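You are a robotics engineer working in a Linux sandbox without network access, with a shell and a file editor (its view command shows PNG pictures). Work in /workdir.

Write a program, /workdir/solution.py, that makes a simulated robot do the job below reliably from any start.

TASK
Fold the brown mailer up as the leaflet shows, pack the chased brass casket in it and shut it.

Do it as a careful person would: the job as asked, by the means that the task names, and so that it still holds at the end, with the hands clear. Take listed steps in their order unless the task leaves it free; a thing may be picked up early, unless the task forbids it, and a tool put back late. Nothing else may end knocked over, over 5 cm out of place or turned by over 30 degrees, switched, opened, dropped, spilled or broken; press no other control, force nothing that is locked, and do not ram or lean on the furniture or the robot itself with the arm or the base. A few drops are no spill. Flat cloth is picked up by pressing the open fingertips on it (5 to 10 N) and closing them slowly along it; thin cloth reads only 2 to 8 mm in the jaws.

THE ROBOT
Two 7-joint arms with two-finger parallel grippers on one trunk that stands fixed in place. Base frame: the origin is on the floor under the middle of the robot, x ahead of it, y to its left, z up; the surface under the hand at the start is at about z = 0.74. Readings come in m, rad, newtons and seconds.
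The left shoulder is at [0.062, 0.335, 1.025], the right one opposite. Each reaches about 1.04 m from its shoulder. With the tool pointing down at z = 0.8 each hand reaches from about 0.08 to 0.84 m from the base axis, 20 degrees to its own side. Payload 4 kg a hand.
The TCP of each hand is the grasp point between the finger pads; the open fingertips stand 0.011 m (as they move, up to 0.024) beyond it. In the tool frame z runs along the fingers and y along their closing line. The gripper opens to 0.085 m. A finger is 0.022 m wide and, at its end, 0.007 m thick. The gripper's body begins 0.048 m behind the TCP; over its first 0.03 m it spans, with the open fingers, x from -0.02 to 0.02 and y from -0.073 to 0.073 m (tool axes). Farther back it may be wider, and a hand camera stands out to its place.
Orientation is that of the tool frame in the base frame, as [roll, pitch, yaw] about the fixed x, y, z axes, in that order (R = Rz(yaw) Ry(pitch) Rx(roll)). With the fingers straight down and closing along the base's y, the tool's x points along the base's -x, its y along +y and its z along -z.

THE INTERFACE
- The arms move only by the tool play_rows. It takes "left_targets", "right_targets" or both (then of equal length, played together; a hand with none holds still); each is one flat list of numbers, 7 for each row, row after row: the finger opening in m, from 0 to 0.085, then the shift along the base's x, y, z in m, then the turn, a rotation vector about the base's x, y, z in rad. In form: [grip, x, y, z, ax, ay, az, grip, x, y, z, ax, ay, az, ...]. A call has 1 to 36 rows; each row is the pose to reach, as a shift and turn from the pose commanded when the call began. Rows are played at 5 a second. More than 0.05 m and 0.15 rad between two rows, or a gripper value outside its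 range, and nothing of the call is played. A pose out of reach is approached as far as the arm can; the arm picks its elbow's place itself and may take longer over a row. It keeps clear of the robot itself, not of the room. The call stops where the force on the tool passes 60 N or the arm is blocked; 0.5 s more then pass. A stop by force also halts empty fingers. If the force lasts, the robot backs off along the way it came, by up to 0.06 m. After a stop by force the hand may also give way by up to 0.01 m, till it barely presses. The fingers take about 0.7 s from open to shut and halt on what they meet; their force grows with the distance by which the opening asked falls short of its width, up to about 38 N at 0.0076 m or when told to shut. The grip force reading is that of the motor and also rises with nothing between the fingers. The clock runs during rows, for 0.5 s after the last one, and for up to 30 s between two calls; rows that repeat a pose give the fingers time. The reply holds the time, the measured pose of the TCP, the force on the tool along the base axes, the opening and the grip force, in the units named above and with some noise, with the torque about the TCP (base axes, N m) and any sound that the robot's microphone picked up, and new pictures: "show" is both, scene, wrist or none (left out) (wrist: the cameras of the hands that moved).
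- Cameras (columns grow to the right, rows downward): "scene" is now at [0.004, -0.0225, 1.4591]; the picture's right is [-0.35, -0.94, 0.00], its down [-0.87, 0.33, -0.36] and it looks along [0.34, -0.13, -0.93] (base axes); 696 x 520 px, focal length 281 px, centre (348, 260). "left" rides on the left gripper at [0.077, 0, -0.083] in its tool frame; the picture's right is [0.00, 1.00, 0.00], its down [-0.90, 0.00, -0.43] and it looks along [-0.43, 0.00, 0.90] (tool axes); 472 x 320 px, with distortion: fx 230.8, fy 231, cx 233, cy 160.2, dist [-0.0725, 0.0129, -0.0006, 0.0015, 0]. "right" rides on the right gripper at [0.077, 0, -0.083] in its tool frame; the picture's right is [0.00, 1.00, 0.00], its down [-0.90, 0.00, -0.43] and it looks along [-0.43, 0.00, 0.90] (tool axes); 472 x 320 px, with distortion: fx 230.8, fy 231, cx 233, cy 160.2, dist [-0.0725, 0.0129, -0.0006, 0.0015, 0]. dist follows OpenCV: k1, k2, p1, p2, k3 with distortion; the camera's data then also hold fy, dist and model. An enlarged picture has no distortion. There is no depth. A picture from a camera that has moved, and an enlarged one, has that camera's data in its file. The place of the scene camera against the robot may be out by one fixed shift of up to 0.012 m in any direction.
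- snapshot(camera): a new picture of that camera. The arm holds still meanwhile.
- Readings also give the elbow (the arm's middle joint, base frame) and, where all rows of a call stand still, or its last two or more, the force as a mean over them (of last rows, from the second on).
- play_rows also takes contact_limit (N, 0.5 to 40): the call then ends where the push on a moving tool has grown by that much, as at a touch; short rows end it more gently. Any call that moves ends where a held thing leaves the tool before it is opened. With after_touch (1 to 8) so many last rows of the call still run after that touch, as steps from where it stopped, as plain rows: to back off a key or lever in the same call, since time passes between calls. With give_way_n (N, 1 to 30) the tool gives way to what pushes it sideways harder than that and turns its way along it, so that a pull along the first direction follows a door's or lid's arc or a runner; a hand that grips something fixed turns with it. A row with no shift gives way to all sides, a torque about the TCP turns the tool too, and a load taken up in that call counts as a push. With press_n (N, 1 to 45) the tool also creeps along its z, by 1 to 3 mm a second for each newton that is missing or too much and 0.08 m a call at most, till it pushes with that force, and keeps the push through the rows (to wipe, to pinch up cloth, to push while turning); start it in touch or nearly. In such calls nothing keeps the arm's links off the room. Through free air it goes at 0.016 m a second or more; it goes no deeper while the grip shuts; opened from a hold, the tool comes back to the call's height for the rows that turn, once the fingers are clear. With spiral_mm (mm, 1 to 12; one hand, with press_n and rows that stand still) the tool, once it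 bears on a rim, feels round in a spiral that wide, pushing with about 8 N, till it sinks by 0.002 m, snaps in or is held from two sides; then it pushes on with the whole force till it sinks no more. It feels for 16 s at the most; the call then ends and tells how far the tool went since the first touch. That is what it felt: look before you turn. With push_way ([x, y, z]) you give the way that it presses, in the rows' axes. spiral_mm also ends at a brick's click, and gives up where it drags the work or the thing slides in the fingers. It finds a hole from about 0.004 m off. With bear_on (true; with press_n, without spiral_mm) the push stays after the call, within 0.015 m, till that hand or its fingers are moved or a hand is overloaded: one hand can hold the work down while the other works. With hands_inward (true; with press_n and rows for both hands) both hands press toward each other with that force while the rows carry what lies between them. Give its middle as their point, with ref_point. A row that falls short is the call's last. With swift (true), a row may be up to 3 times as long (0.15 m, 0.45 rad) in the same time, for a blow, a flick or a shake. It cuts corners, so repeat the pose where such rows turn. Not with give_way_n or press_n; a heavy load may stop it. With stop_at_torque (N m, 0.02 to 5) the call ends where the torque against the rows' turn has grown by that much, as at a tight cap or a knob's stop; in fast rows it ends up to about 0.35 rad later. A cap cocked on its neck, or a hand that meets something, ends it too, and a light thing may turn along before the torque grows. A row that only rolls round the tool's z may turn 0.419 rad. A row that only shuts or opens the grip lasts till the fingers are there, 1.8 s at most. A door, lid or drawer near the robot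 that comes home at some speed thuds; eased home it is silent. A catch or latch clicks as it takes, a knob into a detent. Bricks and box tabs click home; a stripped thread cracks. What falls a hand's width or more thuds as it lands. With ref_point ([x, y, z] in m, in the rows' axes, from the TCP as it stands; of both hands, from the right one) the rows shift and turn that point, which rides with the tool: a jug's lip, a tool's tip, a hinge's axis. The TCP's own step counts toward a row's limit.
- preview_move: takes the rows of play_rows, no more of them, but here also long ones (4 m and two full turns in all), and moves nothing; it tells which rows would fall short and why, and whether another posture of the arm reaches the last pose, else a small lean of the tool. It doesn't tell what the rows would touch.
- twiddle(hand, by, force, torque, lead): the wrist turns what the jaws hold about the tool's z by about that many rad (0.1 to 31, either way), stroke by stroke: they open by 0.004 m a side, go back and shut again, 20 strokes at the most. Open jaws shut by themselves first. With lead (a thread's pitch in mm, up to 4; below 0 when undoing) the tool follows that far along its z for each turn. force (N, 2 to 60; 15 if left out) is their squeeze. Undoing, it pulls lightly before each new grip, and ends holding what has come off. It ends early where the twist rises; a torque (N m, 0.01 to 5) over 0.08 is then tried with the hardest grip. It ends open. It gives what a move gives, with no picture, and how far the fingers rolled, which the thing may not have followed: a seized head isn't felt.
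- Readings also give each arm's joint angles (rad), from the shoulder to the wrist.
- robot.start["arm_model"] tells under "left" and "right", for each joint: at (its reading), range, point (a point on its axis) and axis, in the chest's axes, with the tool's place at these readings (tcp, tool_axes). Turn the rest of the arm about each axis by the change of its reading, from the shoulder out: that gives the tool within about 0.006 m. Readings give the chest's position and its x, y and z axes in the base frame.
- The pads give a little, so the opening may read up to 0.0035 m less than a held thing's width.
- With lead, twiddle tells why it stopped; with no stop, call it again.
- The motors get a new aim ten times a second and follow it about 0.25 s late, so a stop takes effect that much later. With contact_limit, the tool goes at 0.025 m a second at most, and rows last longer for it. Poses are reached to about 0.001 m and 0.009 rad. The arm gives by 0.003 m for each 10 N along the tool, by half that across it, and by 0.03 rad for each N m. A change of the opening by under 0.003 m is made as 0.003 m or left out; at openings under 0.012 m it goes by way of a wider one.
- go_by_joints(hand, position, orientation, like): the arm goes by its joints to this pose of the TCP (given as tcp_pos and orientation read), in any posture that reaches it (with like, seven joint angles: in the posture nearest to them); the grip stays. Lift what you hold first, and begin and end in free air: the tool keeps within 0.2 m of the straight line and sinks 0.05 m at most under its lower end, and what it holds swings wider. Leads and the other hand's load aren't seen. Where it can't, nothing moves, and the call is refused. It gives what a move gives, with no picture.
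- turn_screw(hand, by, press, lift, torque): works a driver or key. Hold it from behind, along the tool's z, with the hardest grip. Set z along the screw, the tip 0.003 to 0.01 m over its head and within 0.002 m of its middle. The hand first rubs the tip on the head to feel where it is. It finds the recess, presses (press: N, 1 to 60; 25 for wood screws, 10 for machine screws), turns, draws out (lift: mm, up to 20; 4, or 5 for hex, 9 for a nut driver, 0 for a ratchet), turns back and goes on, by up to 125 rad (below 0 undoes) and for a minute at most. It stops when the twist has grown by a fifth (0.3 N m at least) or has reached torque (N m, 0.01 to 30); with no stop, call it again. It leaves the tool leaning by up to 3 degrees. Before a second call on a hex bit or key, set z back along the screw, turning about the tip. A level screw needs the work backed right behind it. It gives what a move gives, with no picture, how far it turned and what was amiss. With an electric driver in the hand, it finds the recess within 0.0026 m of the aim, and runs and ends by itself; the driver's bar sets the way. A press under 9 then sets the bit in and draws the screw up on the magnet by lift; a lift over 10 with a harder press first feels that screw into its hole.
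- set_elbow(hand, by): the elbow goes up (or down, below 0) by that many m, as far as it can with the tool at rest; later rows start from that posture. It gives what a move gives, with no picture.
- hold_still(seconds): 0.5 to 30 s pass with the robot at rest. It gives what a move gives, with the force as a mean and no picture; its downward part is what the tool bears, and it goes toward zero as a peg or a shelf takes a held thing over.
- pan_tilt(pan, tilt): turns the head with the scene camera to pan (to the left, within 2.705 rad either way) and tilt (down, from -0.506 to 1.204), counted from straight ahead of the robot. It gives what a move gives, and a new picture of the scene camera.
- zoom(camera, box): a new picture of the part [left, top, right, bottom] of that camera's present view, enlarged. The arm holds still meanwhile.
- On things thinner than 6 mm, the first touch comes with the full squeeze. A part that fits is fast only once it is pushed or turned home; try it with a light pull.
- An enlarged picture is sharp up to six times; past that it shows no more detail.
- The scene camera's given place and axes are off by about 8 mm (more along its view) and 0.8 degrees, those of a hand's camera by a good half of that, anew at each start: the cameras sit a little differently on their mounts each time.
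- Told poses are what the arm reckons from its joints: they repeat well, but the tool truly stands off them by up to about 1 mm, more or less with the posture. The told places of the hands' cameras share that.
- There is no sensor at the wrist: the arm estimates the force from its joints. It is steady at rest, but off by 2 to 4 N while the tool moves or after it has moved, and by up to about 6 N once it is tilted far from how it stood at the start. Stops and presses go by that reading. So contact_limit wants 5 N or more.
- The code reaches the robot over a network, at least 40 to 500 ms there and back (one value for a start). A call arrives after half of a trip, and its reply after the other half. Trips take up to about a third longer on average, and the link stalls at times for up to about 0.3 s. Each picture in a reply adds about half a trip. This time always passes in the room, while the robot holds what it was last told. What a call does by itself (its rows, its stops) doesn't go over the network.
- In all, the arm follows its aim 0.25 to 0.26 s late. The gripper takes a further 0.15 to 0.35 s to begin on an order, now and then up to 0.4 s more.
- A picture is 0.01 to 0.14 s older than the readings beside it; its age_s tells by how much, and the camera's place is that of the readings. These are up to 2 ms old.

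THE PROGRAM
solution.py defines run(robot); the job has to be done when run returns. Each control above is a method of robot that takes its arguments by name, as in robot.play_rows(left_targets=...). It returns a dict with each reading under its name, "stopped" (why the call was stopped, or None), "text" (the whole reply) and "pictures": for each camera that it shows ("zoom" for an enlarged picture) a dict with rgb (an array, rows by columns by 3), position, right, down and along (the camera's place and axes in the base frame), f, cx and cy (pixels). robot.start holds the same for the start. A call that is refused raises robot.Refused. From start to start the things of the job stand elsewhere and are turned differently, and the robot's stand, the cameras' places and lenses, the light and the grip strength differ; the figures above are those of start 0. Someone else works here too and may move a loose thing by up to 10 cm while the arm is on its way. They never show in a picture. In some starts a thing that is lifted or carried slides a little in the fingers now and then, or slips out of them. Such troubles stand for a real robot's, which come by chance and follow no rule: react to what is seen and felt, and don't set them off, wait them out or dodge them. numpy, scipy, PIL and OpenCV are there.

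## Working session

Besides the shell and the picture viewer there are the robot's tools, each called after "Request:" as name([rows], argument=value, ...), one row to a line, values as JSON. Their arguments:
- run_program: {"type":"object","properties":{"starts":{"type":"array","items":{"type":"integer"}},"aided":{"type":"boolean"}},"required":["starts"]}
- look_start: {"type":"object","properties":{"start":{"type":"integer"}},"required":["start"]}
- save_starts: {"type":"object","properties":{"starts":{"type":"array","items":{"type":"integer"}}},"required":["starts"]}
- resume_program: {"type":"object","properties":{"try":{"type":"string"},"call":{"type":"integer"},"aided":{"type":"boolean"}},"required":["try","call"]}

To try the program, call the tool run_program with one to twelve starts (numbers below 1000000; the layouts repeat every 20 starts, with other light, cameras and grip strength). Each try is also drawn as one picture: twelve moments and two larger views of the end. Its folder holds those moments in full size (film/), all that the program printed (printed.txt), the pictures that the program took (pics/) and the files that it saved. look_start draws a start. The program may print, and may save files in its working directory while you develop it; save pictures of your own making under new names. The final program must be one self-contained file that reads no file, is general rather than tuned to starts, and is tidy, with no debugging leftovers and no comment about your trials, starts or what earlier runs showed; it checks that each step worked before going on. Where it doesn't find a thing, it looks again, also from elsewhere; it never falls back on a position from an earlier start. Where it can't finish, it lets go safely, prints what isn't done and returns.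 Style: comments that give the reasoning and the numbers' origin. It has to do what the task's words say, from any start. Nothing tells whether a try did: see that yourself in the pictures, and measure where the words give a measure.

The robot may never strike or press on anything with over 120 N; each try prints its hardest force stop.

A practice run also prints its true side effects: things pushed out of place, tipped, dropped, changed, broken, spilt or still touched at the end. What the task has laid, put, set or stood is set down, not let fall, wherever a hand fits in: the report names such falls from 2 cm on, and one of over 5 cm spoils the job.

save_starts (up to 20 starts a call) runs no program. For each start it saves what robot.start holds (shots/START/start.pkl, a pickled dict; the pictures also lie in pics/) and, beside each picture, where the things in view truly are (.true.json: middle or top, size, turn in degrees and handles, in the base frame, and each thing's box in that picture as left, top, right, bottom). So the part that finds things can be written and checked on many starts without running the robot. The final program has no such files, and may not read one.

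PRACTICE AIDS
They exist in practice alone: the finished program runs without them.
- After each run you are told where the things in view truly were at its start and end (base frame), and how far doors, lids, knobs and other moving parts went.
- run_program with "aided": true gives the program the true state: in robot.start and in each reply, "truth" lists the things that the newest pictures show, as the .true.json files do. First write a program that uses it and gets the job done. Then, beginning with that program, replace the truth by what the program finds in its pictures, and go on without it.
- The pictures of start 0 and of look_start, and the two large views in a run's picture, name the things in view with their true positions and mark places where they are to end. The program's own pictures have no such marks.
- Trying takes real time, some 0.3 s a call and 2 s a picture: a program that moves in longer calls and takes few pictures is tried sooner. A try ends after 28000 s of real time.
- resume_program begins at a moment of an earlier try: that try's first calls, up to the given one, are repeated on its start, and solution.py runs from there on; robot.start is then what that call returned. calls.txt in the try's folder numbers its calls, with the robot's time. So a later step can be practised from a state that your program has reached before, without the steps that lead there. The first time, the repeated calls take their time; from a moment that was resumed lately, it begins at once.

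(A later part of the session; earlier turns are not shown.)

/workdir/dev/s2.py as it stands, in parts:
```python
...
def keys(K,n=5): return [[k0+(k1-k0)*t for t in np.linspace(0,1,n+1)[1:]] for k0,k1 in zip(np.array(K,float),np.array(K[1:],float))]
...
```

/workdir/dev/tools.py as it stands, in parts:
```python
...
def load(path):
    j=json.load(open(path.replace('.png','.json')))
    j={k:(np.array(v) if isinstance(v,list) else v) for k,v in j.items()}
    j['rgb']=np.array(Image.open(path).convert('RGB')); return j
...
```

Request:
run_program(starts=[0,2,5,8,12,17], aided=true)

```text
start 0: the program ran to its end; ended at 40 s after 25 calls; force stops 0; side effects: none; picture: runs/043_start0/film.png
truly, at the start (base frame, m): brown mailer middle [0.385, -0.175, 0.741], turned -42.0 degrees; chased brass casket middle [0.482, 0.148, 0.756], turned -176.0 degrees; brown mailer inside top [0.387, -0.172, 0.743], turned -42.0 degrees; brown mailer right inner wall middle [0.522, -0.299, 0.741], turned to 0.0 degrees (shut 90.0, open 0.0); brown mailer right wall top middle [0.499, -0.278, 0.741], turned to 0.0 degrees (shut 90.0, open 0.0); brown mailer right outer wall middle [0.475, -0.256, 0.741], turned to -0.0 degrees (shut 90.0, open 0.0); brown mailer right front ear middle [0.415, -0.311, 0.741], turned to -0.0 degrees (shut 90.0, open 0.0); brown mailer right back ear middle [0.523, -0.19, 0.741], turned to 0.0 degrees (shut 90.0, open 0.0); brown mailer right lid wing middle [0.571, -0.122, 0.741], turned to 0.0 degrees (shut 90.0, open 0.0); brown mailer tuck flap middle [0.546, 0.004, 0.741], turned to -0.0 degrees (shut 90.0, open 0.0); brown mailer front wall middle [0.33, -0.236, 0.741], turned to 0.0 degrees (shut 90.0,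 open 0.0); brown mailer back wall middle [0.44, -0.113, 0.741], turned to -0.0 degrees (shut 90.0, open 0.0); brown mailer left lid wing middle [0.418, 0.016, 0.741], turned to 0.0 degrees (shut 90.0, open 0.0); brown mailer lid middle [0.494, -0.053, 0.741], turned to -0.0 degrees (shut 90.0, open 0.0); leaflet middle [0.798, -0.084, 0.873], turned -101.0 degrees; brown mailer left back ear middle [0.355, -0.038, 0.741], turned to 0.0 degrees (shut 90.0, open 0.0)
truly, at the end (base frame, m): brown mailer middle [0.385, -0.175, 0.741], turned -42.0 degrees; chased brass casket middle [0.482, 0.148, 0.756], turned -176.0 degrees; brown mailer inside top [0.387, -0.172, 0.743], turned -42.0 degrees; brown mailer left lid wing middle [0.418, 0.016, 0.741], turned to 0.0 degrees (shut 90.0, open 0.0); brown mailer tuck flap middle [0.546, 0.004, 0.741], turned to -0.0 degrees (shut 90.0, open 0.0); brown mailer lid middle [0.494, -0.053, 0.741], turned to -0.0 degrees (shut 90.0, open 0.0); brown mailer right front ear middle [0.415, -0.311, 0.741], turned to -0.0 degrees (shut 90.0, open 0.0); brown mailer left back ear middle [0.355, -0.038, 0.741], turned to 0.0 degrees (shut 90.0, open 0.0); brown mailer front wall middle [0.33, -0.236, 0.741], turned to 0.0 degrees (shut 90.0, open 0.0); brown mailer back wall middle [0.44, -0.113, 0.741], turned to -0.0 degrees (shut 90.0, open 0.0); brown mailer right outer wall middle [0.475, -0.256, 0.741], turned to -0.0 degrees (shut 90.0, open 0.0); brown mailer right wall top middle [0.499, -0.278, 0.741], turned to 0.0 degrees (shut 90.0, open 0.0); brown mailer right inner wall middle [0.522, -0.299, 0.741], turned to 0.0 degrees (shut 90.0, open 0.0); brown mailer right lid wing middle [0.571, -0.122, 0.741], turned to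 0.0 degrees (shut 90.0, open 0.0); brown mailer left wall top middle [0.271, -0.072, 0.741], turned to 0.0 degrees (shut 90.0, open 0.0); brown mailer left outer wall middle [0.294, -0.093, 0.741], turned to -0.0 degrees (shut 90.0, open 0.0)
truly, parts that move: brown mailer right inner wall turns from 90 (shut) to 0 (open) degrees: 0 at the start, 0 to 0 on the way, 0 at the end; brown mailer right wall top turns from 90 (shut) to 0 (open) degrees: 0 at the start, 0 to 0 on the way, 0 at the end; brown mailer right outer wall turns from 90 (shut) to 0 (open) degrees: -0 at the start, -0 to -0 on the way, -0 at the end; brown mailer right front ear turns from 90 (shut) to 0 (open) degrees: -0 at the start, -0 to -0 on the way, -0 at the end; brown mailer right back ear turns from 90 (shut) to 0 (open) degrees: 0 at the start, 0 to 0 on the way, 0 at the end; brown mailer right lid wing turns from 90 (shut) to 0 (open) degrees: 0 at the start, 0 to 0 on the way, 0 at the end; brown mailer tuck flap turns from 90 (shut) to 0 (open) degrees: -0 at the start, -0 to -0 on the way, -0 at the end; brown mailer front wall turns from 90 (shut) to 0 (open) degrees: 0 at the start, 0 to 0 on the way, 0 at the end

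start 2: the program ran to its end; ended at 38 s after 25 calls; force stops 0; side effects: none; picture: runs/043_start2/film.png
truly, at the start (base frame, m): brown mailer middle [0.402, -0.013, 0.741], turned -120.0 degrees; chased brass casket middle [0.421, 0.274, 0.756], turned 143.0 degrees; brown mailer inside top [0.406, -0.015, 0.743], turned -120.0 degrees; brown mailer left inner wall middle [0.495, 0.147, 0.741], turned to 0.0 degrees (shut 90.0, open 0.0); brown mailer left wall top middle [0.479, 0.12, 0.741], turned to 0.0 degrees (shut 90.0, open 0.0); brown mailer right back ear middle [0.416, -0.152, 0.741], turned to 0.0 degrees (shut 90.0, open 0.0); brown mailer back wall middle [0.474, -0.055, 0.741], turned to -0.0 degrees (shut 90.0, open 0.0); brown mailer right lid wing middle [0.493, -0.184, 0.741], turned to 0.0 degrees (shut 90.0, open 0.0); brown mailer left front ear middle [0.389, 0.125, 0.741], turned to -0.0 degrees (shut 90.0, open 0.0); brown mailer lid middle [0.544, -0.095, 0.741], turned to -0.0 degrees (shut 90.0, open 0.0); brown mailer right outer wall middle [0.341, -0.119, 0.741], turned to -0.0 degrees (shut 90.0, open 0.0); brown mailer left outer wall middle [0.463, 0.092, 0.741], turned to -0.0 degrees (shut 90.0, open 0.0); brown mailer right wall top middle [0.325, -0.147, 0.741], turned to 0.0 degrees (shut 90.0, open 0.0); brown mailer right inner wall middle [0.31, -0.174, 0.741], turned to 0.0 degrees (shut 90.0, open 0.0); brown mailer tuck flap middle [0.611, -0.134, 0.741], turned to -0.0 degrees (shut 90.0, open 0.0); brown mailer right front ear middle [0.275, -0.071, 0.741], turned to -0.0 degrees (shut 90.0, open 0.0)
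truly, at the end (base frame, m): brown mailer middle [0.402, -0.013, 0.741], turned -120.0 degrees; chased brass casket middle [0.421, 0.274, 0.756], turned 143.0 degrees; brown mailer inside top [0.406, -0.015, 0.743], turned -120.0 degrees; brown mailer left inner wall middle [0.495, 0.147, 0.741], turned to 0.0 degrees (shut 90.0, open 0.0); brown mailer left front ear middle [0.389, 0.125, 0.741], turned to -0.0 degrees (shut 90.0, open 0.0); brown mailer left wall top middle [0.479, 0.12, 0.741], turned to 0.0 degrees (shut 90.0, open 0.0); brown mailer right inner wall middle [0.31, -0.174, 0.741], turned to 0.0 degrees (shut 90.0, open 0.0); brown mailer left outer wall middle [0.463, 0.092, 0.741], turned to -0.0 degrees (shut 90.0, open 0.0); brown mailer right wall top middle [0.325, -0.147, 0.741], turned to 0.0 degrees (shut 90.0, open 0.0); brown mailer right back ear middle [0.416, -0.152, 0.741], turned to 0.0 degrees (shut 90.0, open 0.0); brown mailer right outer wall middle [0.341, -0.119, 0.741], turned to -0.0 degrees (shut 90.0, open 0.0); brown mailer right lid wing middle [0.493, -0.184, 0.741], turned to 0.0 degrees (shut 90.0, open 0.0); brown mailer left back ear middle [0.529, 0.044, 0.741], turned to 0.0 degrees (shut 90.0, open 0.0); brown mailer right front ear middle [0.275, -0.071, 0.741], turned to -0.0 degrees (shut 90.0, open 0.0); brown mailer front wall middle [0.331, 0.028, 0.741], turned to 0.0 degrees (shut 90.0, open 0.0); brown mailer back wall middle [0.474, -0.055, 0.741], turned to -0.0 degrees (shut 90.0, open 0.0)
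truly, parts that move: brown mailer left inner wall turns from 90 (shut) to 0 (open) degrees: 0 at the start, 0 to 0 on the way, 0 at the end; brown mailer left wall top turns from 90 (shut) to 0 (open) degrees: 0 at the start, 0 to 0 on the way, 0 at the end; brown mailer right back ear turns from 90 (shut) to 0 (open) degrees: 0 at the start, 0 to 0 on the way, 0 at the end; brown mailer back wall turns from 90 (shut) to 0 (open) degrees: -0 at the start, -0 to -0 on the way, -0 at the end; brown mailer right lid wing turns from 90 (shut) to 0 (open) degrees: 0 at the start, 0 to 0 on the way, 0 at the end; brown mailer left front ear turns from 90 (shut) to 0 (open) degrees: -0 at the start, -0 to -0 on the way, -0 at the end; brown mailer lid turns from 90 (shut) to 0 (open) degrees: -0 at the start, -0 to -0 on the way, -0 at the end; brown mailer right outer wall turns from 90 (shut) to 0 (open) degrees: -0 at the start, -0 to -0 on the way, -0 at the end

start 5: the program ran to its end; ended at 37 s after 25 calls; force stops 0; side effects: none; picture: runs/043_start5/film.png
truly, at the start (base frame, m): brown mailer middle [0.431, -0.103, 0.741], turned -76.0 degrees; chased brass casket middle [0.408, 0.206, 0.756], turned -35.0 degrees; brown mailer inside top [0.435, -0.102, 0.743], turned -76.0 degrees; brown mailer left lid wing middle [0.565, 0.037, 0.741], turned to 0.0 degrees (shut 90.0, open 0.0); brown mailer left back ear middle [0.482, 0.027, 0.741], turned to 0.0 degrees (shut 90.0, open 0.0); brown mailer left inner wall middle [0.386, 0.077, 0.741], turned to 0.0 degrees (shut 90.0, open 0.0); brown mailer left wall top middle [0.394, 0.047, 0.741], turned to 0.0 degrees (shut 90.0, open 0.0); brown mailer left outer wall middle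 [0.402, 0.016, 0.741], turned to -0.0 degrees (shut 90.0, open 0.0); brown mailer right wall top middle [0.469, -0.252, 0.741], turned to 0.0 degrees (shut 90.0, open 0.0); brown mailer right inner wall middle [0.476, -0.282, 0.741], turned to 0.0 degrees (shut 90.0, open 0.0); brown mailer right outer wall middle [0.461, -0.221, 0.741], turned to -0.0 degrees (shut 90.0, open 0.0); brown mailer right back ear middle [0.538, -0.193, 0.741], turned to 0.0 degrees (shut 90.0, open 0.0); brown mailer right front ear middle [0.38, -0.232, 0.741], turned to -0.0 degrees (shut 90.0, open 0.0); brown mailer lid middle [0.59, -0.063, 0.741], turned to -0.0 degrees (shut 90.0, open 0.0); brown mailer back wall middle [0.511, -0.082, 0.741], turned to -0.0 degrees (shut 90.0, open 0.0); brown mailer tuck flap middle [0.665, -0.044, 0.741], turned to -0.0 degrees (shut 90.0, open 0.0)
truly, at the end (base frame, m): brown mailer middle [0.431, -0.103, 0.741], turned -76.0 degrees; chased brass casket middle [0.408, 0.206, 0.756], turned -35.0 degrees; brown mailer inside top [0.435, -0.102, 0.743], turned -76.0 degrees; brown mailer left inner wall middle [0.386, 0.077, 0.741], turned to 0.0 degrees (shut 90.0, open 0.0); brown mailer left wall top middle [0.394, 0.047, 0.741], turned to 0.0 degrees (shut 90.0, open 0.0); brown mailer left outer wall middle [0.402, 0.016, 0.741], turned to -0.0 degrees (shut 90.0, open 0.0); brown mailer left back ear middle [0.482, 0.027, 0.741], turned to 0.0 degrees (shut 90.0, open 0.0); brown mailer right front ear middle [0.38, -0.232, 0.741], turned to -0.0 degrees (shut 90.0, open 0.0); brown mailer right inner wall middle [0.476, -0.282, 0.741], turned to 0.0 degrees (shut 90.0, open 0.0); brown mailer right wall top middle [0.469, -0.252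, 0.741], turned to 0.0 degrees (shut 90.0, open 0.0); brown mailer right outer wall middle [0.461, -0.221, 0.741], turned to -0.0 degrees (shut 90.0, open 0.0); brown mailer left lid wing middle [0.565, 0.037, 0.741], turned to 0.0 degrees (shut 90.0, open 0.0); brown mailer left front ear middle [0.325, -0.012, 0.741], turned to -0.0 degrees (shut 90.0, open 0.0); brown mailer right back ear middle [0.538, -0.193, 0.741], turned to 0.0 degrees (shut 90.0, open 0.0); brown mailer front wall middle [0.352, -0.123, 0.741], turned to 0.0 degrees (shut 90.0, open 0.0); brown mailer back wall middle [0.511, -0.082, 0.741], turned to -0.0 degrees (shut 90.0, open 0.0)
truly, parts that move: brown mailer left lid wing turns from 90 (shut) to 0 (open) degrees: 0 at the start, 0 to 0 on the way, 0 at the end; brown mailer left back ear turns from 90 (shut) to 0 (open) degrees: 0 at the start, 0 to 0 on the way, 0 at the end; brown mailer left inner wall turns from 90 (shut) to 0 (open) degrees: 0 at the start, 0 to 0 on the way, 0 at the end; brown mailer left wall top turns from 90 (shut) to 0 (open) degrees: 0 at the start, 0 to 0 on the way, 0 at the end; brown mailer left outer wall turns from 90 (shut) to 0 (open) degrees: -0 at the start, -0 to -0 on the way, -0 at the end; brown mailer right wall top turns from 90 (shut) to 0 (open) degrees: 0 at the start, 0 to 0 on the way, 0 at the end; brown mailer right inner wall turns from 90 (shut) to 0 (open) degrees: 0 at the start, 0 to 0 on the way, 0 at the end; brown mailer right outer wall turns from 90 (shut) to 0 (open) degrees: -0 at the start, -0 to -0 on the way, -0 at the end

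start 8: the program ran to its end; ended at 41 s after 25 calls; force stops 0; side effects: none; picture: runs/043_start8/film.png
truly, at the start (base frame, m): brown mailer middle [0.346, -0.039, 0.741], turned -82.0 degrees; chased brass casket middle [0.355, 0.221, 0.756], turned -42.0 degrees; brown mailer inside top [0.35, -0.038, 0.743], turned -82.0 degrees; brown mailer right lid wing middle [0.523, -0.118, 0.741], turned to 0.0 degrees (shut 90.0, open 0.0); brown mailer right back ear middle [0.442, -0.14, 0.741], turned to 0.0 degrees (shut 90.0, open 0.0); brown mailer left lid wing middle [0.494, 0.086, 0.741], turned to 0.0 degrees (shut 90.0, open 0.0); brown mailer right wall top middle [0.368, -0.191, 0.741], turned to 0.0 degrees (shut 90.0, open 0.0); brown mailer right inner wall middle [0.372, -0.222, 0.741], turned to 0.0 degrees (shut 90.0, open 0.0); brown mailer right outer wall middle [0.363, -0.16, 0.741], turned to -0.0 degrees (shut 90.0, open 0.0); brown mailer left back ear middle [0.411, 0.085, 0.741], turned to 0.0 degrees (shut 90.0, open 0.0); brown mailer lid middle [0.508, -0.016, 0.741], turned to -0.0 degrees (shut 90.0, open 0.0); brown mailer back wall middle [0.428, -0.027, 0.741], turned to -0.0 degrees (shut 90.0, open 0.0); brown mailer left inner wall middle [0.32, 0.145, 0.741], turned to 0.0 degrees (shut 90.0, open 0.0); brown mailer tuck flap middle [0.584, -0.005, 0.741], turned to -0.0 degrees (shut 90.0, open 0.0); brown mailer left wall top middle [0.325, 0.114, 0.741], turned to 0.0 degrees (shut 90.0, open 0.0); brown mailer left outer wall middle [0.329, 0.082, 0.741], turned to -0.0 degrees (shut 90.0, open 0.0)
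truly, at the end (base frame, m): brown mailer middle [0.346, -0.039, 0.741], turned -82.0 degrees; chased brass casket middle [0.355, 0.221, 0.756], turned -42.0 degrees; brown mailer inside top [0.35, -0.038, 0.743], turned -82.0 degrees; brown mailer left inner wall middle [0.32, 0.145, 0.741], turned to 0.0 degrees (shut 90.0, open 0.0); brown mailer left wall top middle [0.325, 0.114, 0.741], turned to 0.0 degrees (shut 90.0, open 0.0); brown mailer left outer wall middle [0.329, 0.082, 0.741], turned to -0.0 degrees (shut 90.0, open 0.0); brown mailer left back ear middle [0.411, 0.085, 0.741], turned to 0.0 degrees (shut 90.0, open 0.0); brown mailer right inner wall middle [0.372, -0.222, 0.741], turned to 0.0 degrees (shut 90.0, open 0.0); brown mailer left front ear middle [0.25, 0.062, 0.741], turned to -0.0 degrees (shut 90.0, open 0.0); brown mailer left lid wing middle [0.494, 0.086, 0.741], turned to 0.0 degrees (shut 90.0, open 0.0); brown mailer right wall top middle [0.368, -0.191, 0.741], turned to 0.0 degrees (shut 90.0, open 0.0); brown mailer right front ear middle [0.282, -0.163, 0.741], turned to -0.0 degrees (shut 90.0, open 0.0); brown mailer right outer wall middle [0.363, -0.16, 0.741], turned to -0.0 degrees (shut 90.0, open 0.0); brown mailer back wall middle [0.428, -0.027, 0.741], turned to -0.0 degrees (shut 90.0, open 0.0); brown mailer right back ear middle [0.442, -0.14, 0.741], turned to 0.0 degrees (shut 90.0, open 0.0); brown mailer lid middle [0.508, -0.016, 0.741], turned to -0.0 degrees (shut 90.0, open 0.0)
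truly, parts that move: brown mailer right lid wing turns from 90 (shut) to 0 (open) degrees: 0 at the start, 0 to 0 on the way, 0 at the end; brown mailer right back ear turns from 90 (shut) to 0 (open) degrees: 0 at the start, 0 to 0 on the way, 0 at the end; brown mailer left lid wing turns from 90 (shut) to 0 (open) degrees: 0 at the start, 0 to 0 on the way, 0 at the end; brown mailer right wall top turns from 90 (shut) to 0 (open) degrees: 0 at the start, 0 to 0 on the way, 0 at the end; brown mailer right inner wall turns from 90 (shut) to 0 (open) degrees: 0 at the start, 0 to 0 on the way, 0 at the end; brown mailer right outer wall turns from 90 (shut) to 0 (open) degrees: -0 at the start, -0 to -0 on the way, -0 at the end; brown mailer left back ear turns from 90 (shut) to 0 (open) degrees: 0 at the start, 0 to 0 on the way, 0 at the end; brown mailer lid turns from 90 (shut) to 0 (open) degrees: -0 at the start, -0 to -0 on the way, -0 at the end

start 12: the program crashed; ended at 28 s after 14 calls; force stops 0; side effects: none; picture: runs/043_start12/film.png
truly, at the start (base frame, m): brown mailer middle [0.465, -0.12, 0.741], turned -109.0 degrees; chased brass casket middle [0.531, 0.255, 0.756], turned -119.0 degrees; brown mailer inside top [0.468, -0.121, 0.743], turned -109.0 degrees; brown mailer right back ear middle [0.505, -0.254, 0.741], turned to 0.0 degrees (shut 90.0, open 0.0); brown mailer right wall top middle [0.415, -0.266, 0.741], turned to 0.0 degrees (shut 90.0, open 0.0); brown mailer right outer wall middle [0.425, -0.235, 0.741], turned to -0.0 degrees (shut 90.0, open 0.0); brown mailer right inner wall middle [0.405, -0.295, 0.741], turned to 0.0 degrees (shut 90.0, open 0.0); brown mailer left inner wall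 middle [0.524, 0.055, 0.741], turned to 0.0 degrees (shut 90.0, open 0.0); brown mailer right lid wing middle [0.587, -0.27, 0.741], turned to 0.0 degrees (shut 90.0, open 0.0); brown mailer right front ear middle [0.351, -0.201, 0.741], turned to -0.0 degrees (shut 90.0, open 0.0); brown mailer left wall top middle [0.514, 0.026, 0.741], turned to 0.0 degrees (shut 90.0, open 0.0); brown mailer back wall middle [0.543, -0.147, 0.741], turned to -0.0 degrees (shut 90.0, open 0.0); brown mailer left front ear middle [0.425, 0.014, 0.741], turned to -0.0 degrees (shut 90.0, open 0.0); brown mailer left outer wall middle [0.504, -0.004, 0.741], turned to -0.0 degrees (shut 90.0, open 0.0); brown mailer lid middle [0.619, -0.173, 0.741], turned to -0.0 degrees (shut 90.0, open 0.0); brown mailer front wall middle [0.387, -0.093, 0.741], turned to 0.0 degrees (shut 90.0, open 0.0)
truly, at the end (base frame, m): brown mailer middle [0.465, -0.12, 0.741], turned -109.0 degrees; chased brass casket middle [0.531, 0.255, 0.756], turned -119.0 degrees; brown mailer inside top [0.468, -0.121, 0.743], turned -109.0 degrees; brown mailer right inner wall middle [0.405, -0.295, 0.741], turned to 0.0 degrees (shut 90.0, open 0.0); brown mailer back wall middle [0.543, -0.147, 0.741], turned to -0.0 degrees (shut 90.0, open 0.0); brown mailer right back ear middle [0.505, -0.254, 0.741], turned to 0.0 degrees (shut 90.0, open 0.0); brown mailer right wall top middle [0.415, -0.266, 0.741], turned to 0.0 degrees (shut 90.0, open 0.0); brown mailer right outer wall middle [0.425, -0.235, 0.741], turned to -0.0 degrees (shut 90.0, open 0.0); brown mailer lid middle [0.619, -0.173, 0.741], turned to -0.0 degrees (shut 90.0, open 0.0); brown mailer right lid wing middle [0.587, -0.27, 0.741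], turned to 0.0 degrees (shut 90.0, open 0.0); brown mailer front wall middle [0.387, -0.093, 0.741], turned to 0.0 degrees (shut 90.0, open 0.0); brown mailer right front ear middle [0.351, -0.201, 0.741], turned to -0.0 degrees (shut 90.0, open 0.0); brown mailer left back ear middle [0.578, -0.039, 0.741], turned to 0.0 degrees (shut 90.0, open 0.0); brown mailer left outer wall middle [0.504, -0.004, 0.741], turned to -0.0 degrees (shut 90.0, open 0.0); brown mailer left lid wing middle [0.653, -0.076, 0.741], turned to 0.0 degrees (shut 90.0, open 0.0); brown mailer tuck flap middle [0.692, -0.198, 0.741], turned to -0.0 degrees (shut 90.0, open 0.0)
truly, parts that move: brown mailer right back ear turns from 90 (shut) to 0 (open) degrees: 0 at the start, 0 to 0 on the way, 0 at the end; brown mailer right wall top turns from 90 (shut) to 0 (open) degrees: 0 at the start, 0 to 0 on the way, 0 at the end; brown mailer right outer wall turns from 90 (shut) to 0 (open) degrees: -0 at the start, -0 to -0 on the way, -0 at the end; brown mailer right inner wall turns from 90 (shut) to 0 (open) degrees: 0 at the start, 0 to 0 on the way, 0 at the end; brown mailer left inner wall turns from 90 (shut) to 0 (open) degrees: 0 at the start, 0 to 0 on the way, 0 at the end; brown mailer right lid wing turns from 90 (shut) to 0 (open) degrees: 0 at the start, 0 to 0 on the way, 0 at the end; brown mailer right front ear turns from 90 (shut) to 0 (open) degrees: -0 at the start, -0 to -0 on the way, -0 at the end; brown mailer left wall top turns from 90 (shut) to 0 (open) degrees: 0 at the start, 0 to 0 on the way, 0 at the end
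Traceback (most recent call last):
  File "solution.py", line 247, in run
    A.move(h,[C.tip((s*at[0],at[1],at[2]),down(-s*roll),85)]); out['cal'].append(zoom(h,pts))
    ~~~~~~^^^^^^^^^^^^^^^^^^^^^^^^^^^^^^^^^^^^^^^^^^^^^^^^^^^
  File "solution.py", line 194, in move
    return self.go({hand: poses}, step, **options)
           ~~~~~~~^^^^^^^^^^^^^^^^^^^^^^^^^^^^^^^^
  File "solution.py", line 181, in go
    raise Setback(why)
<run_path>.Setback: a pose is out of reach

start 17: the program crashed; ended at 12 s after 7 calls; force stops 0; side effects: none; picture: runs/043_start17/film.png
truly, at the start (base frame, m): brown mailer middle [0.373, -0.172, 0.741], turned -70.0 degrees; chased brass casket middle [0.392, 0.19, 0.756], turned -85.0 degrees; brown mailer inside top [0.377, -0.171, 0.743], turned -70.0 degrees; brown mailer right inner wall middle [0.437, -0.346, 0.741], turned to 0.0 degrees (shut 90.0, open 0.0); brown mailer right back ear middle [0.488, -0.251, 0.741], turned to 0.0 degrees (shut 90.0, open 0.0); brown mailer right wall top middle [0.426, -0.316, 0.741], turned to 0.0 degrees (shut 90.0, open 0.0); brown mailer right outer wall middle [0.415, -0.287, 0.741], turned to -0.0 degrees (shut 90.0, open 0.0); brown mailer right lid wing middle [0.563, -0.212, 0.741], turned to 0.0 degrees (shut 90.0, open 0.0); brown mailer right front ear middle [0.336, -0.307, 0.741], turned to -0.0 degrees (shut 90.0, open 0.0); brown mailer back wall middle [0.45, -0.143, 0.741], turned to -0.0 degrees (shut 90.0, open 0.0); brown mailer left lid wing middle [0.491, -0.019, 0.741], turned to 0.0 degrees (shut 90.0, open 0.0); brown mailer lid middle [0.526, -0.115, 0.741], turned to -0.0 degrees (shut 90.0, open 0.0); brown mailer left back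 ear middle [0.41, -0.038, 0.741], turned to 0.0 degrees (shut 90.0, open 0.0); brown mailer left inner wall middle [0.309, 0.001, 0.741], turned to 0.0 degrees (shut 90.0, open 0.0); brown mailer left wall top middle [0.319, -0.028, 0.741], turned to 0.0 degrees (shut 90.0, open 0.0); brown mailer tuck flap middle [0.599, -0.089, 0.741], turned to -0.0 degrees (shut 90.0, open 0.0)
truly, at the end (base frame, m): brown mailer middle [0.373, -0.172, 0.741], turned -70.0 degrees; chased brass casket middle [0.392, 0.19, 0.756], turned -85.0 degrees; brown mailer inside top [0.377, -0.171, 0.743], turned -70.0 degrees; brown mailer back wall middle [0.45, -0.143, 0.741], turned to -0.0 degrees (shut 90.0, open 0.0); brown mailer left outer wall middle [0.33, -0.058, 0.741], turned to -0.0 degrees (shut 90.0, open 0.0); brown mailer left back ear middle [0.41, -0.038, 0.741], turned to 0.0 degrees (shut 90.0, open 0.0); brown mailer front wall middle [0.296, -0.201, 0.741], turned to 0.0 degrees (shut 90.0, open 0.0); brown mailer left wall top middle [0.319, -0.028, 0.741], turned to 0.0 degrees (shut 90.0, open 0.0); brown mailer left front ear middle [0.257, -0.094, 0.741], turned to -0.0 degrees (shut 90.0, open 0.0); brown mailer lid middle [0.526, -0.115, 0.741], turned to -0.0 degrees (shut 90.0, open 0.0); brown mailer right back ear middle [0.488, -0.251, 0.741], turned to 0.0 degrees (shut 90.0, open 0.0); brown mailer right outer wall middle [0.415, -0.287, 0.741], turned to -0.0 degrees (shut 90.0, open 0.0); brown mailer left lid wing middle [0.491, -0.019, 0.741], turned to 0.0 degrees (shut 90.0, open 0.0); brown mailer left inner wall middle [0.309, 0.001, 0.741], turned to 0.0 degrees (shut 90.0, open 0.0); brown mailer right front ear middle [0.336, -0.307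, 0.741], turned to -0.0 degrees (shut 90.0, open 0.0); brown mailer right wall top middle [0.426, -0.316, 0.741], turned to 0.0 degrees (shut 90.0, open 0.0)
truly, parts that move: brown mailer right inner wall turns from 90 (shut) to 0 (open) degrees: 0 at the start, 0 to 0 on the way, 0 at the end; brown mailer right back ear turns from 90 (shut) to 0 (open) degrees: 0 at the start, 0 to 0 on the way, 0 at the end; brown mailer right wall top turns from 90 (shut) to 0 (open) degrees: 0 at the start, 0 to 0 on the way, 0 at the end; brown mailer right outer wall turns from 90 (shut) to 0 (open) degrees: -0 at the start, -0 to -0 on the way, -0 at the end; brown mailer right lid wing turns from 90 (shut) to 0 (open) degrees: 0 at the start, 0 to 0 on the way, 0 at the end; brown mailer right front ear turns from 90 (shut) to 0 (open) degrees: -0 at the start, -0 to -0 on the way, -0 at the end; brown mailer back wall turns from 90 (shut) to 0 (open) degrees: -0 at the start, -0 to -0 on the way, -0 at the end; brown mailer left lid wing turns from 90 (shut) to 0 (open) degrees: 0 at the start, 0 to 0 on the way, 0 at the end
Traceback (most recent call last):
  File "solution.py", line 247, in run
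    A.move(h,[C.tip((s*at[0],at[1],at[2]),down(-s*roll),85)]); out['cal'].append(zoom(h,pts))
    ~~~~~~^^^^^^^^^^^^^^^^^^^^^^^^^^^^^^^^^^^^^^^^^^^^^^^^^^^
  File "solution.py", line 194, in move
    return self.go({hand: poses}, step, **options)
           ~~~~~~~^^^^^^^^^^^^^^^^^^^^^^^^^^^^^^^^
  File "solution.py", line 181, in go
    raise Setback(why)
<run_path>.Setback: a pose is out of reach
```

```bash
cd /workdir; ls runs/043_start5 runs/043_start17; tail -3 runs/043_start17/calls.txt; python3 - <<'E'
import pickle,numpy as np,cv2
from PIL import Image
d=pickle.load(open('/workdir/runs/043_start5/data.pkl','rb'))
L=[d['over']]+d['cal']+d['park']+d['casket']
M=np.zeros((4*390,4*520,3),np.uint8)
for k,v in enumerate(L):
    p=v['pic']; i=p['rgb']; print(v['name'],i.shape,round(p['f']),p['cx'],p['cy'],np.round(v['reply']['left_joint angles'],2),np.round(v['reply']['right_joint angles'],2))
    s=min(520/i.shape[1],390/i.shape[0]); i=cv2.resize(i,None,fx=s,fy=s,interpolation=cv2.INTER_AREA)[:390,:520]
    M[k//4*390:k//4*390+i.shape[0],k%4*520:k%4*520+i.shape[1]]=i
print(p.keys(), d['start'].keys())
Image.fromarray(M).save('/workdir/pics/m.png')
E
```

```text
runs/043_start17:
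calls.txt
film
film.png
pics
printed.txt
solution.py

runs/043_start5:
calls.txt
data.pkl
film
film.png
pics
printed.txt
solution.py
5 8.4 s play_rows
6 8.8 s zoom
7 12.0 s play_rows
scene (520, 696, 3) 529 361.1 260.0 [-0.43  0.09 -0.86  2.01  0.08  1.08  2.67] [-1.49  0.54 -1.74  2.04  0.56  1.26  2.67]
scene (520, 696, 3) 1087 351.6 358.6 [-0.43  0.09 -0.86  2.01  0.08  1.08  2.67] [-1.49  0.54 -1.74  2.04  0.56  1.26  2.67]
right (319, 472, 3) 279 248.5 207.2 [-0.43  0.09 -0.86  2.01  0.08  1.08  2.67] [-0.12  0.58 -1.16  1.5   0.54  1.41  2.07]
right (319, 472, 3) 279 230.1 205.7 [-0.43  0.09 -0.86  2.01  0.08  1.08  2.67] [ 0.23  0.59 -0.67  1.26  0.36  1.41  0.69]
right (319, 472, 3) 322 239.3 238.0 [-0.43  0.09 -0.86  2.01  0.08  1.08  2.67] [ 0.28  0.52 -0.36  1.27  0.18  1.37 -0.45]
left (319, 472, 3) 279 247.9 207.2 [ 0.52  0.74 -0.75  1.03  0.47  1.53  2.  ] [-1.56  0.26 -1.52  2.03  0.29  1.11  3.05]
left (319, 472, 3) 288 270.5 213.3 [ 0.74  0.88 -0.38  0.6   0.3   1.69  0.62] [-1.56  0.26 -1.52  2.03  0.29  1.11  3.05]
left (319, 472, 3) 302 220.8 223.4 [ 0.7   0.81 -0.14  0.72  0.1   1.62 -0.62] [-1.56  0.26 -1.52  2.03  0.29  1.11  3.05]
scene (520, 696, 3) 1087 351.6 358.6 [-0.6   0.32 -0.98  2.05  0.03  0.82  2.78] [-1.31  0.64 -1.44  2.01  0.43  1.05  2.83]
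left (319, 472, 3) 273 311.6 170.4 [-0.6   0.32 -0.98  2.05  0.03  0.82  2.78] [-1.31  0.64 -1.44  2.01  0.43  1.05  2.83]
right (319, 472, 3) 272 160.9 166.5 [-0.6   0.32 -0.98  2.05  0.03  0.82  2.78] [-1.31  0.64 -1.44  2.01  0.43  1.05  2.83]
scene (520, 696, 3) 2046 1111.1 195.8 [-0.6   0.32 -0.98  2.05  0.03  0.82  2.78] [-1.31  0.64 -1.44  2.01  0.43  1.05  2.83]
left (319, 472, 3) 375 237.8 223.5 [-0.17  0.47 -0.69  1.98  0.4   0.83  2.4 ] [-1.32  0.64 -1.44  2.02  0.43  1.05  2.83]
dict_keys(['position', 'right', 'down', 'along', 'f', 'cx', 'cy', 'age_s', 'rgb']) dict_keys(['stopped', 'text', 'time_s', 'left_tcp_pos', 'left_orientation', 'left_force', 'left_moment', 'left_opening', 'left_grasp_force', 'left_joint angles', 'left_elbow', 'right_tcp_pos', 'right_orientation', 'right_force', 'right_moment', 'right_opening', 'right_grasp_force', 'right_joint angles', 'right_elbow', 'chest position', 'chest axes', 'head pan, tilt', 'truth', 'arm_model'])
```

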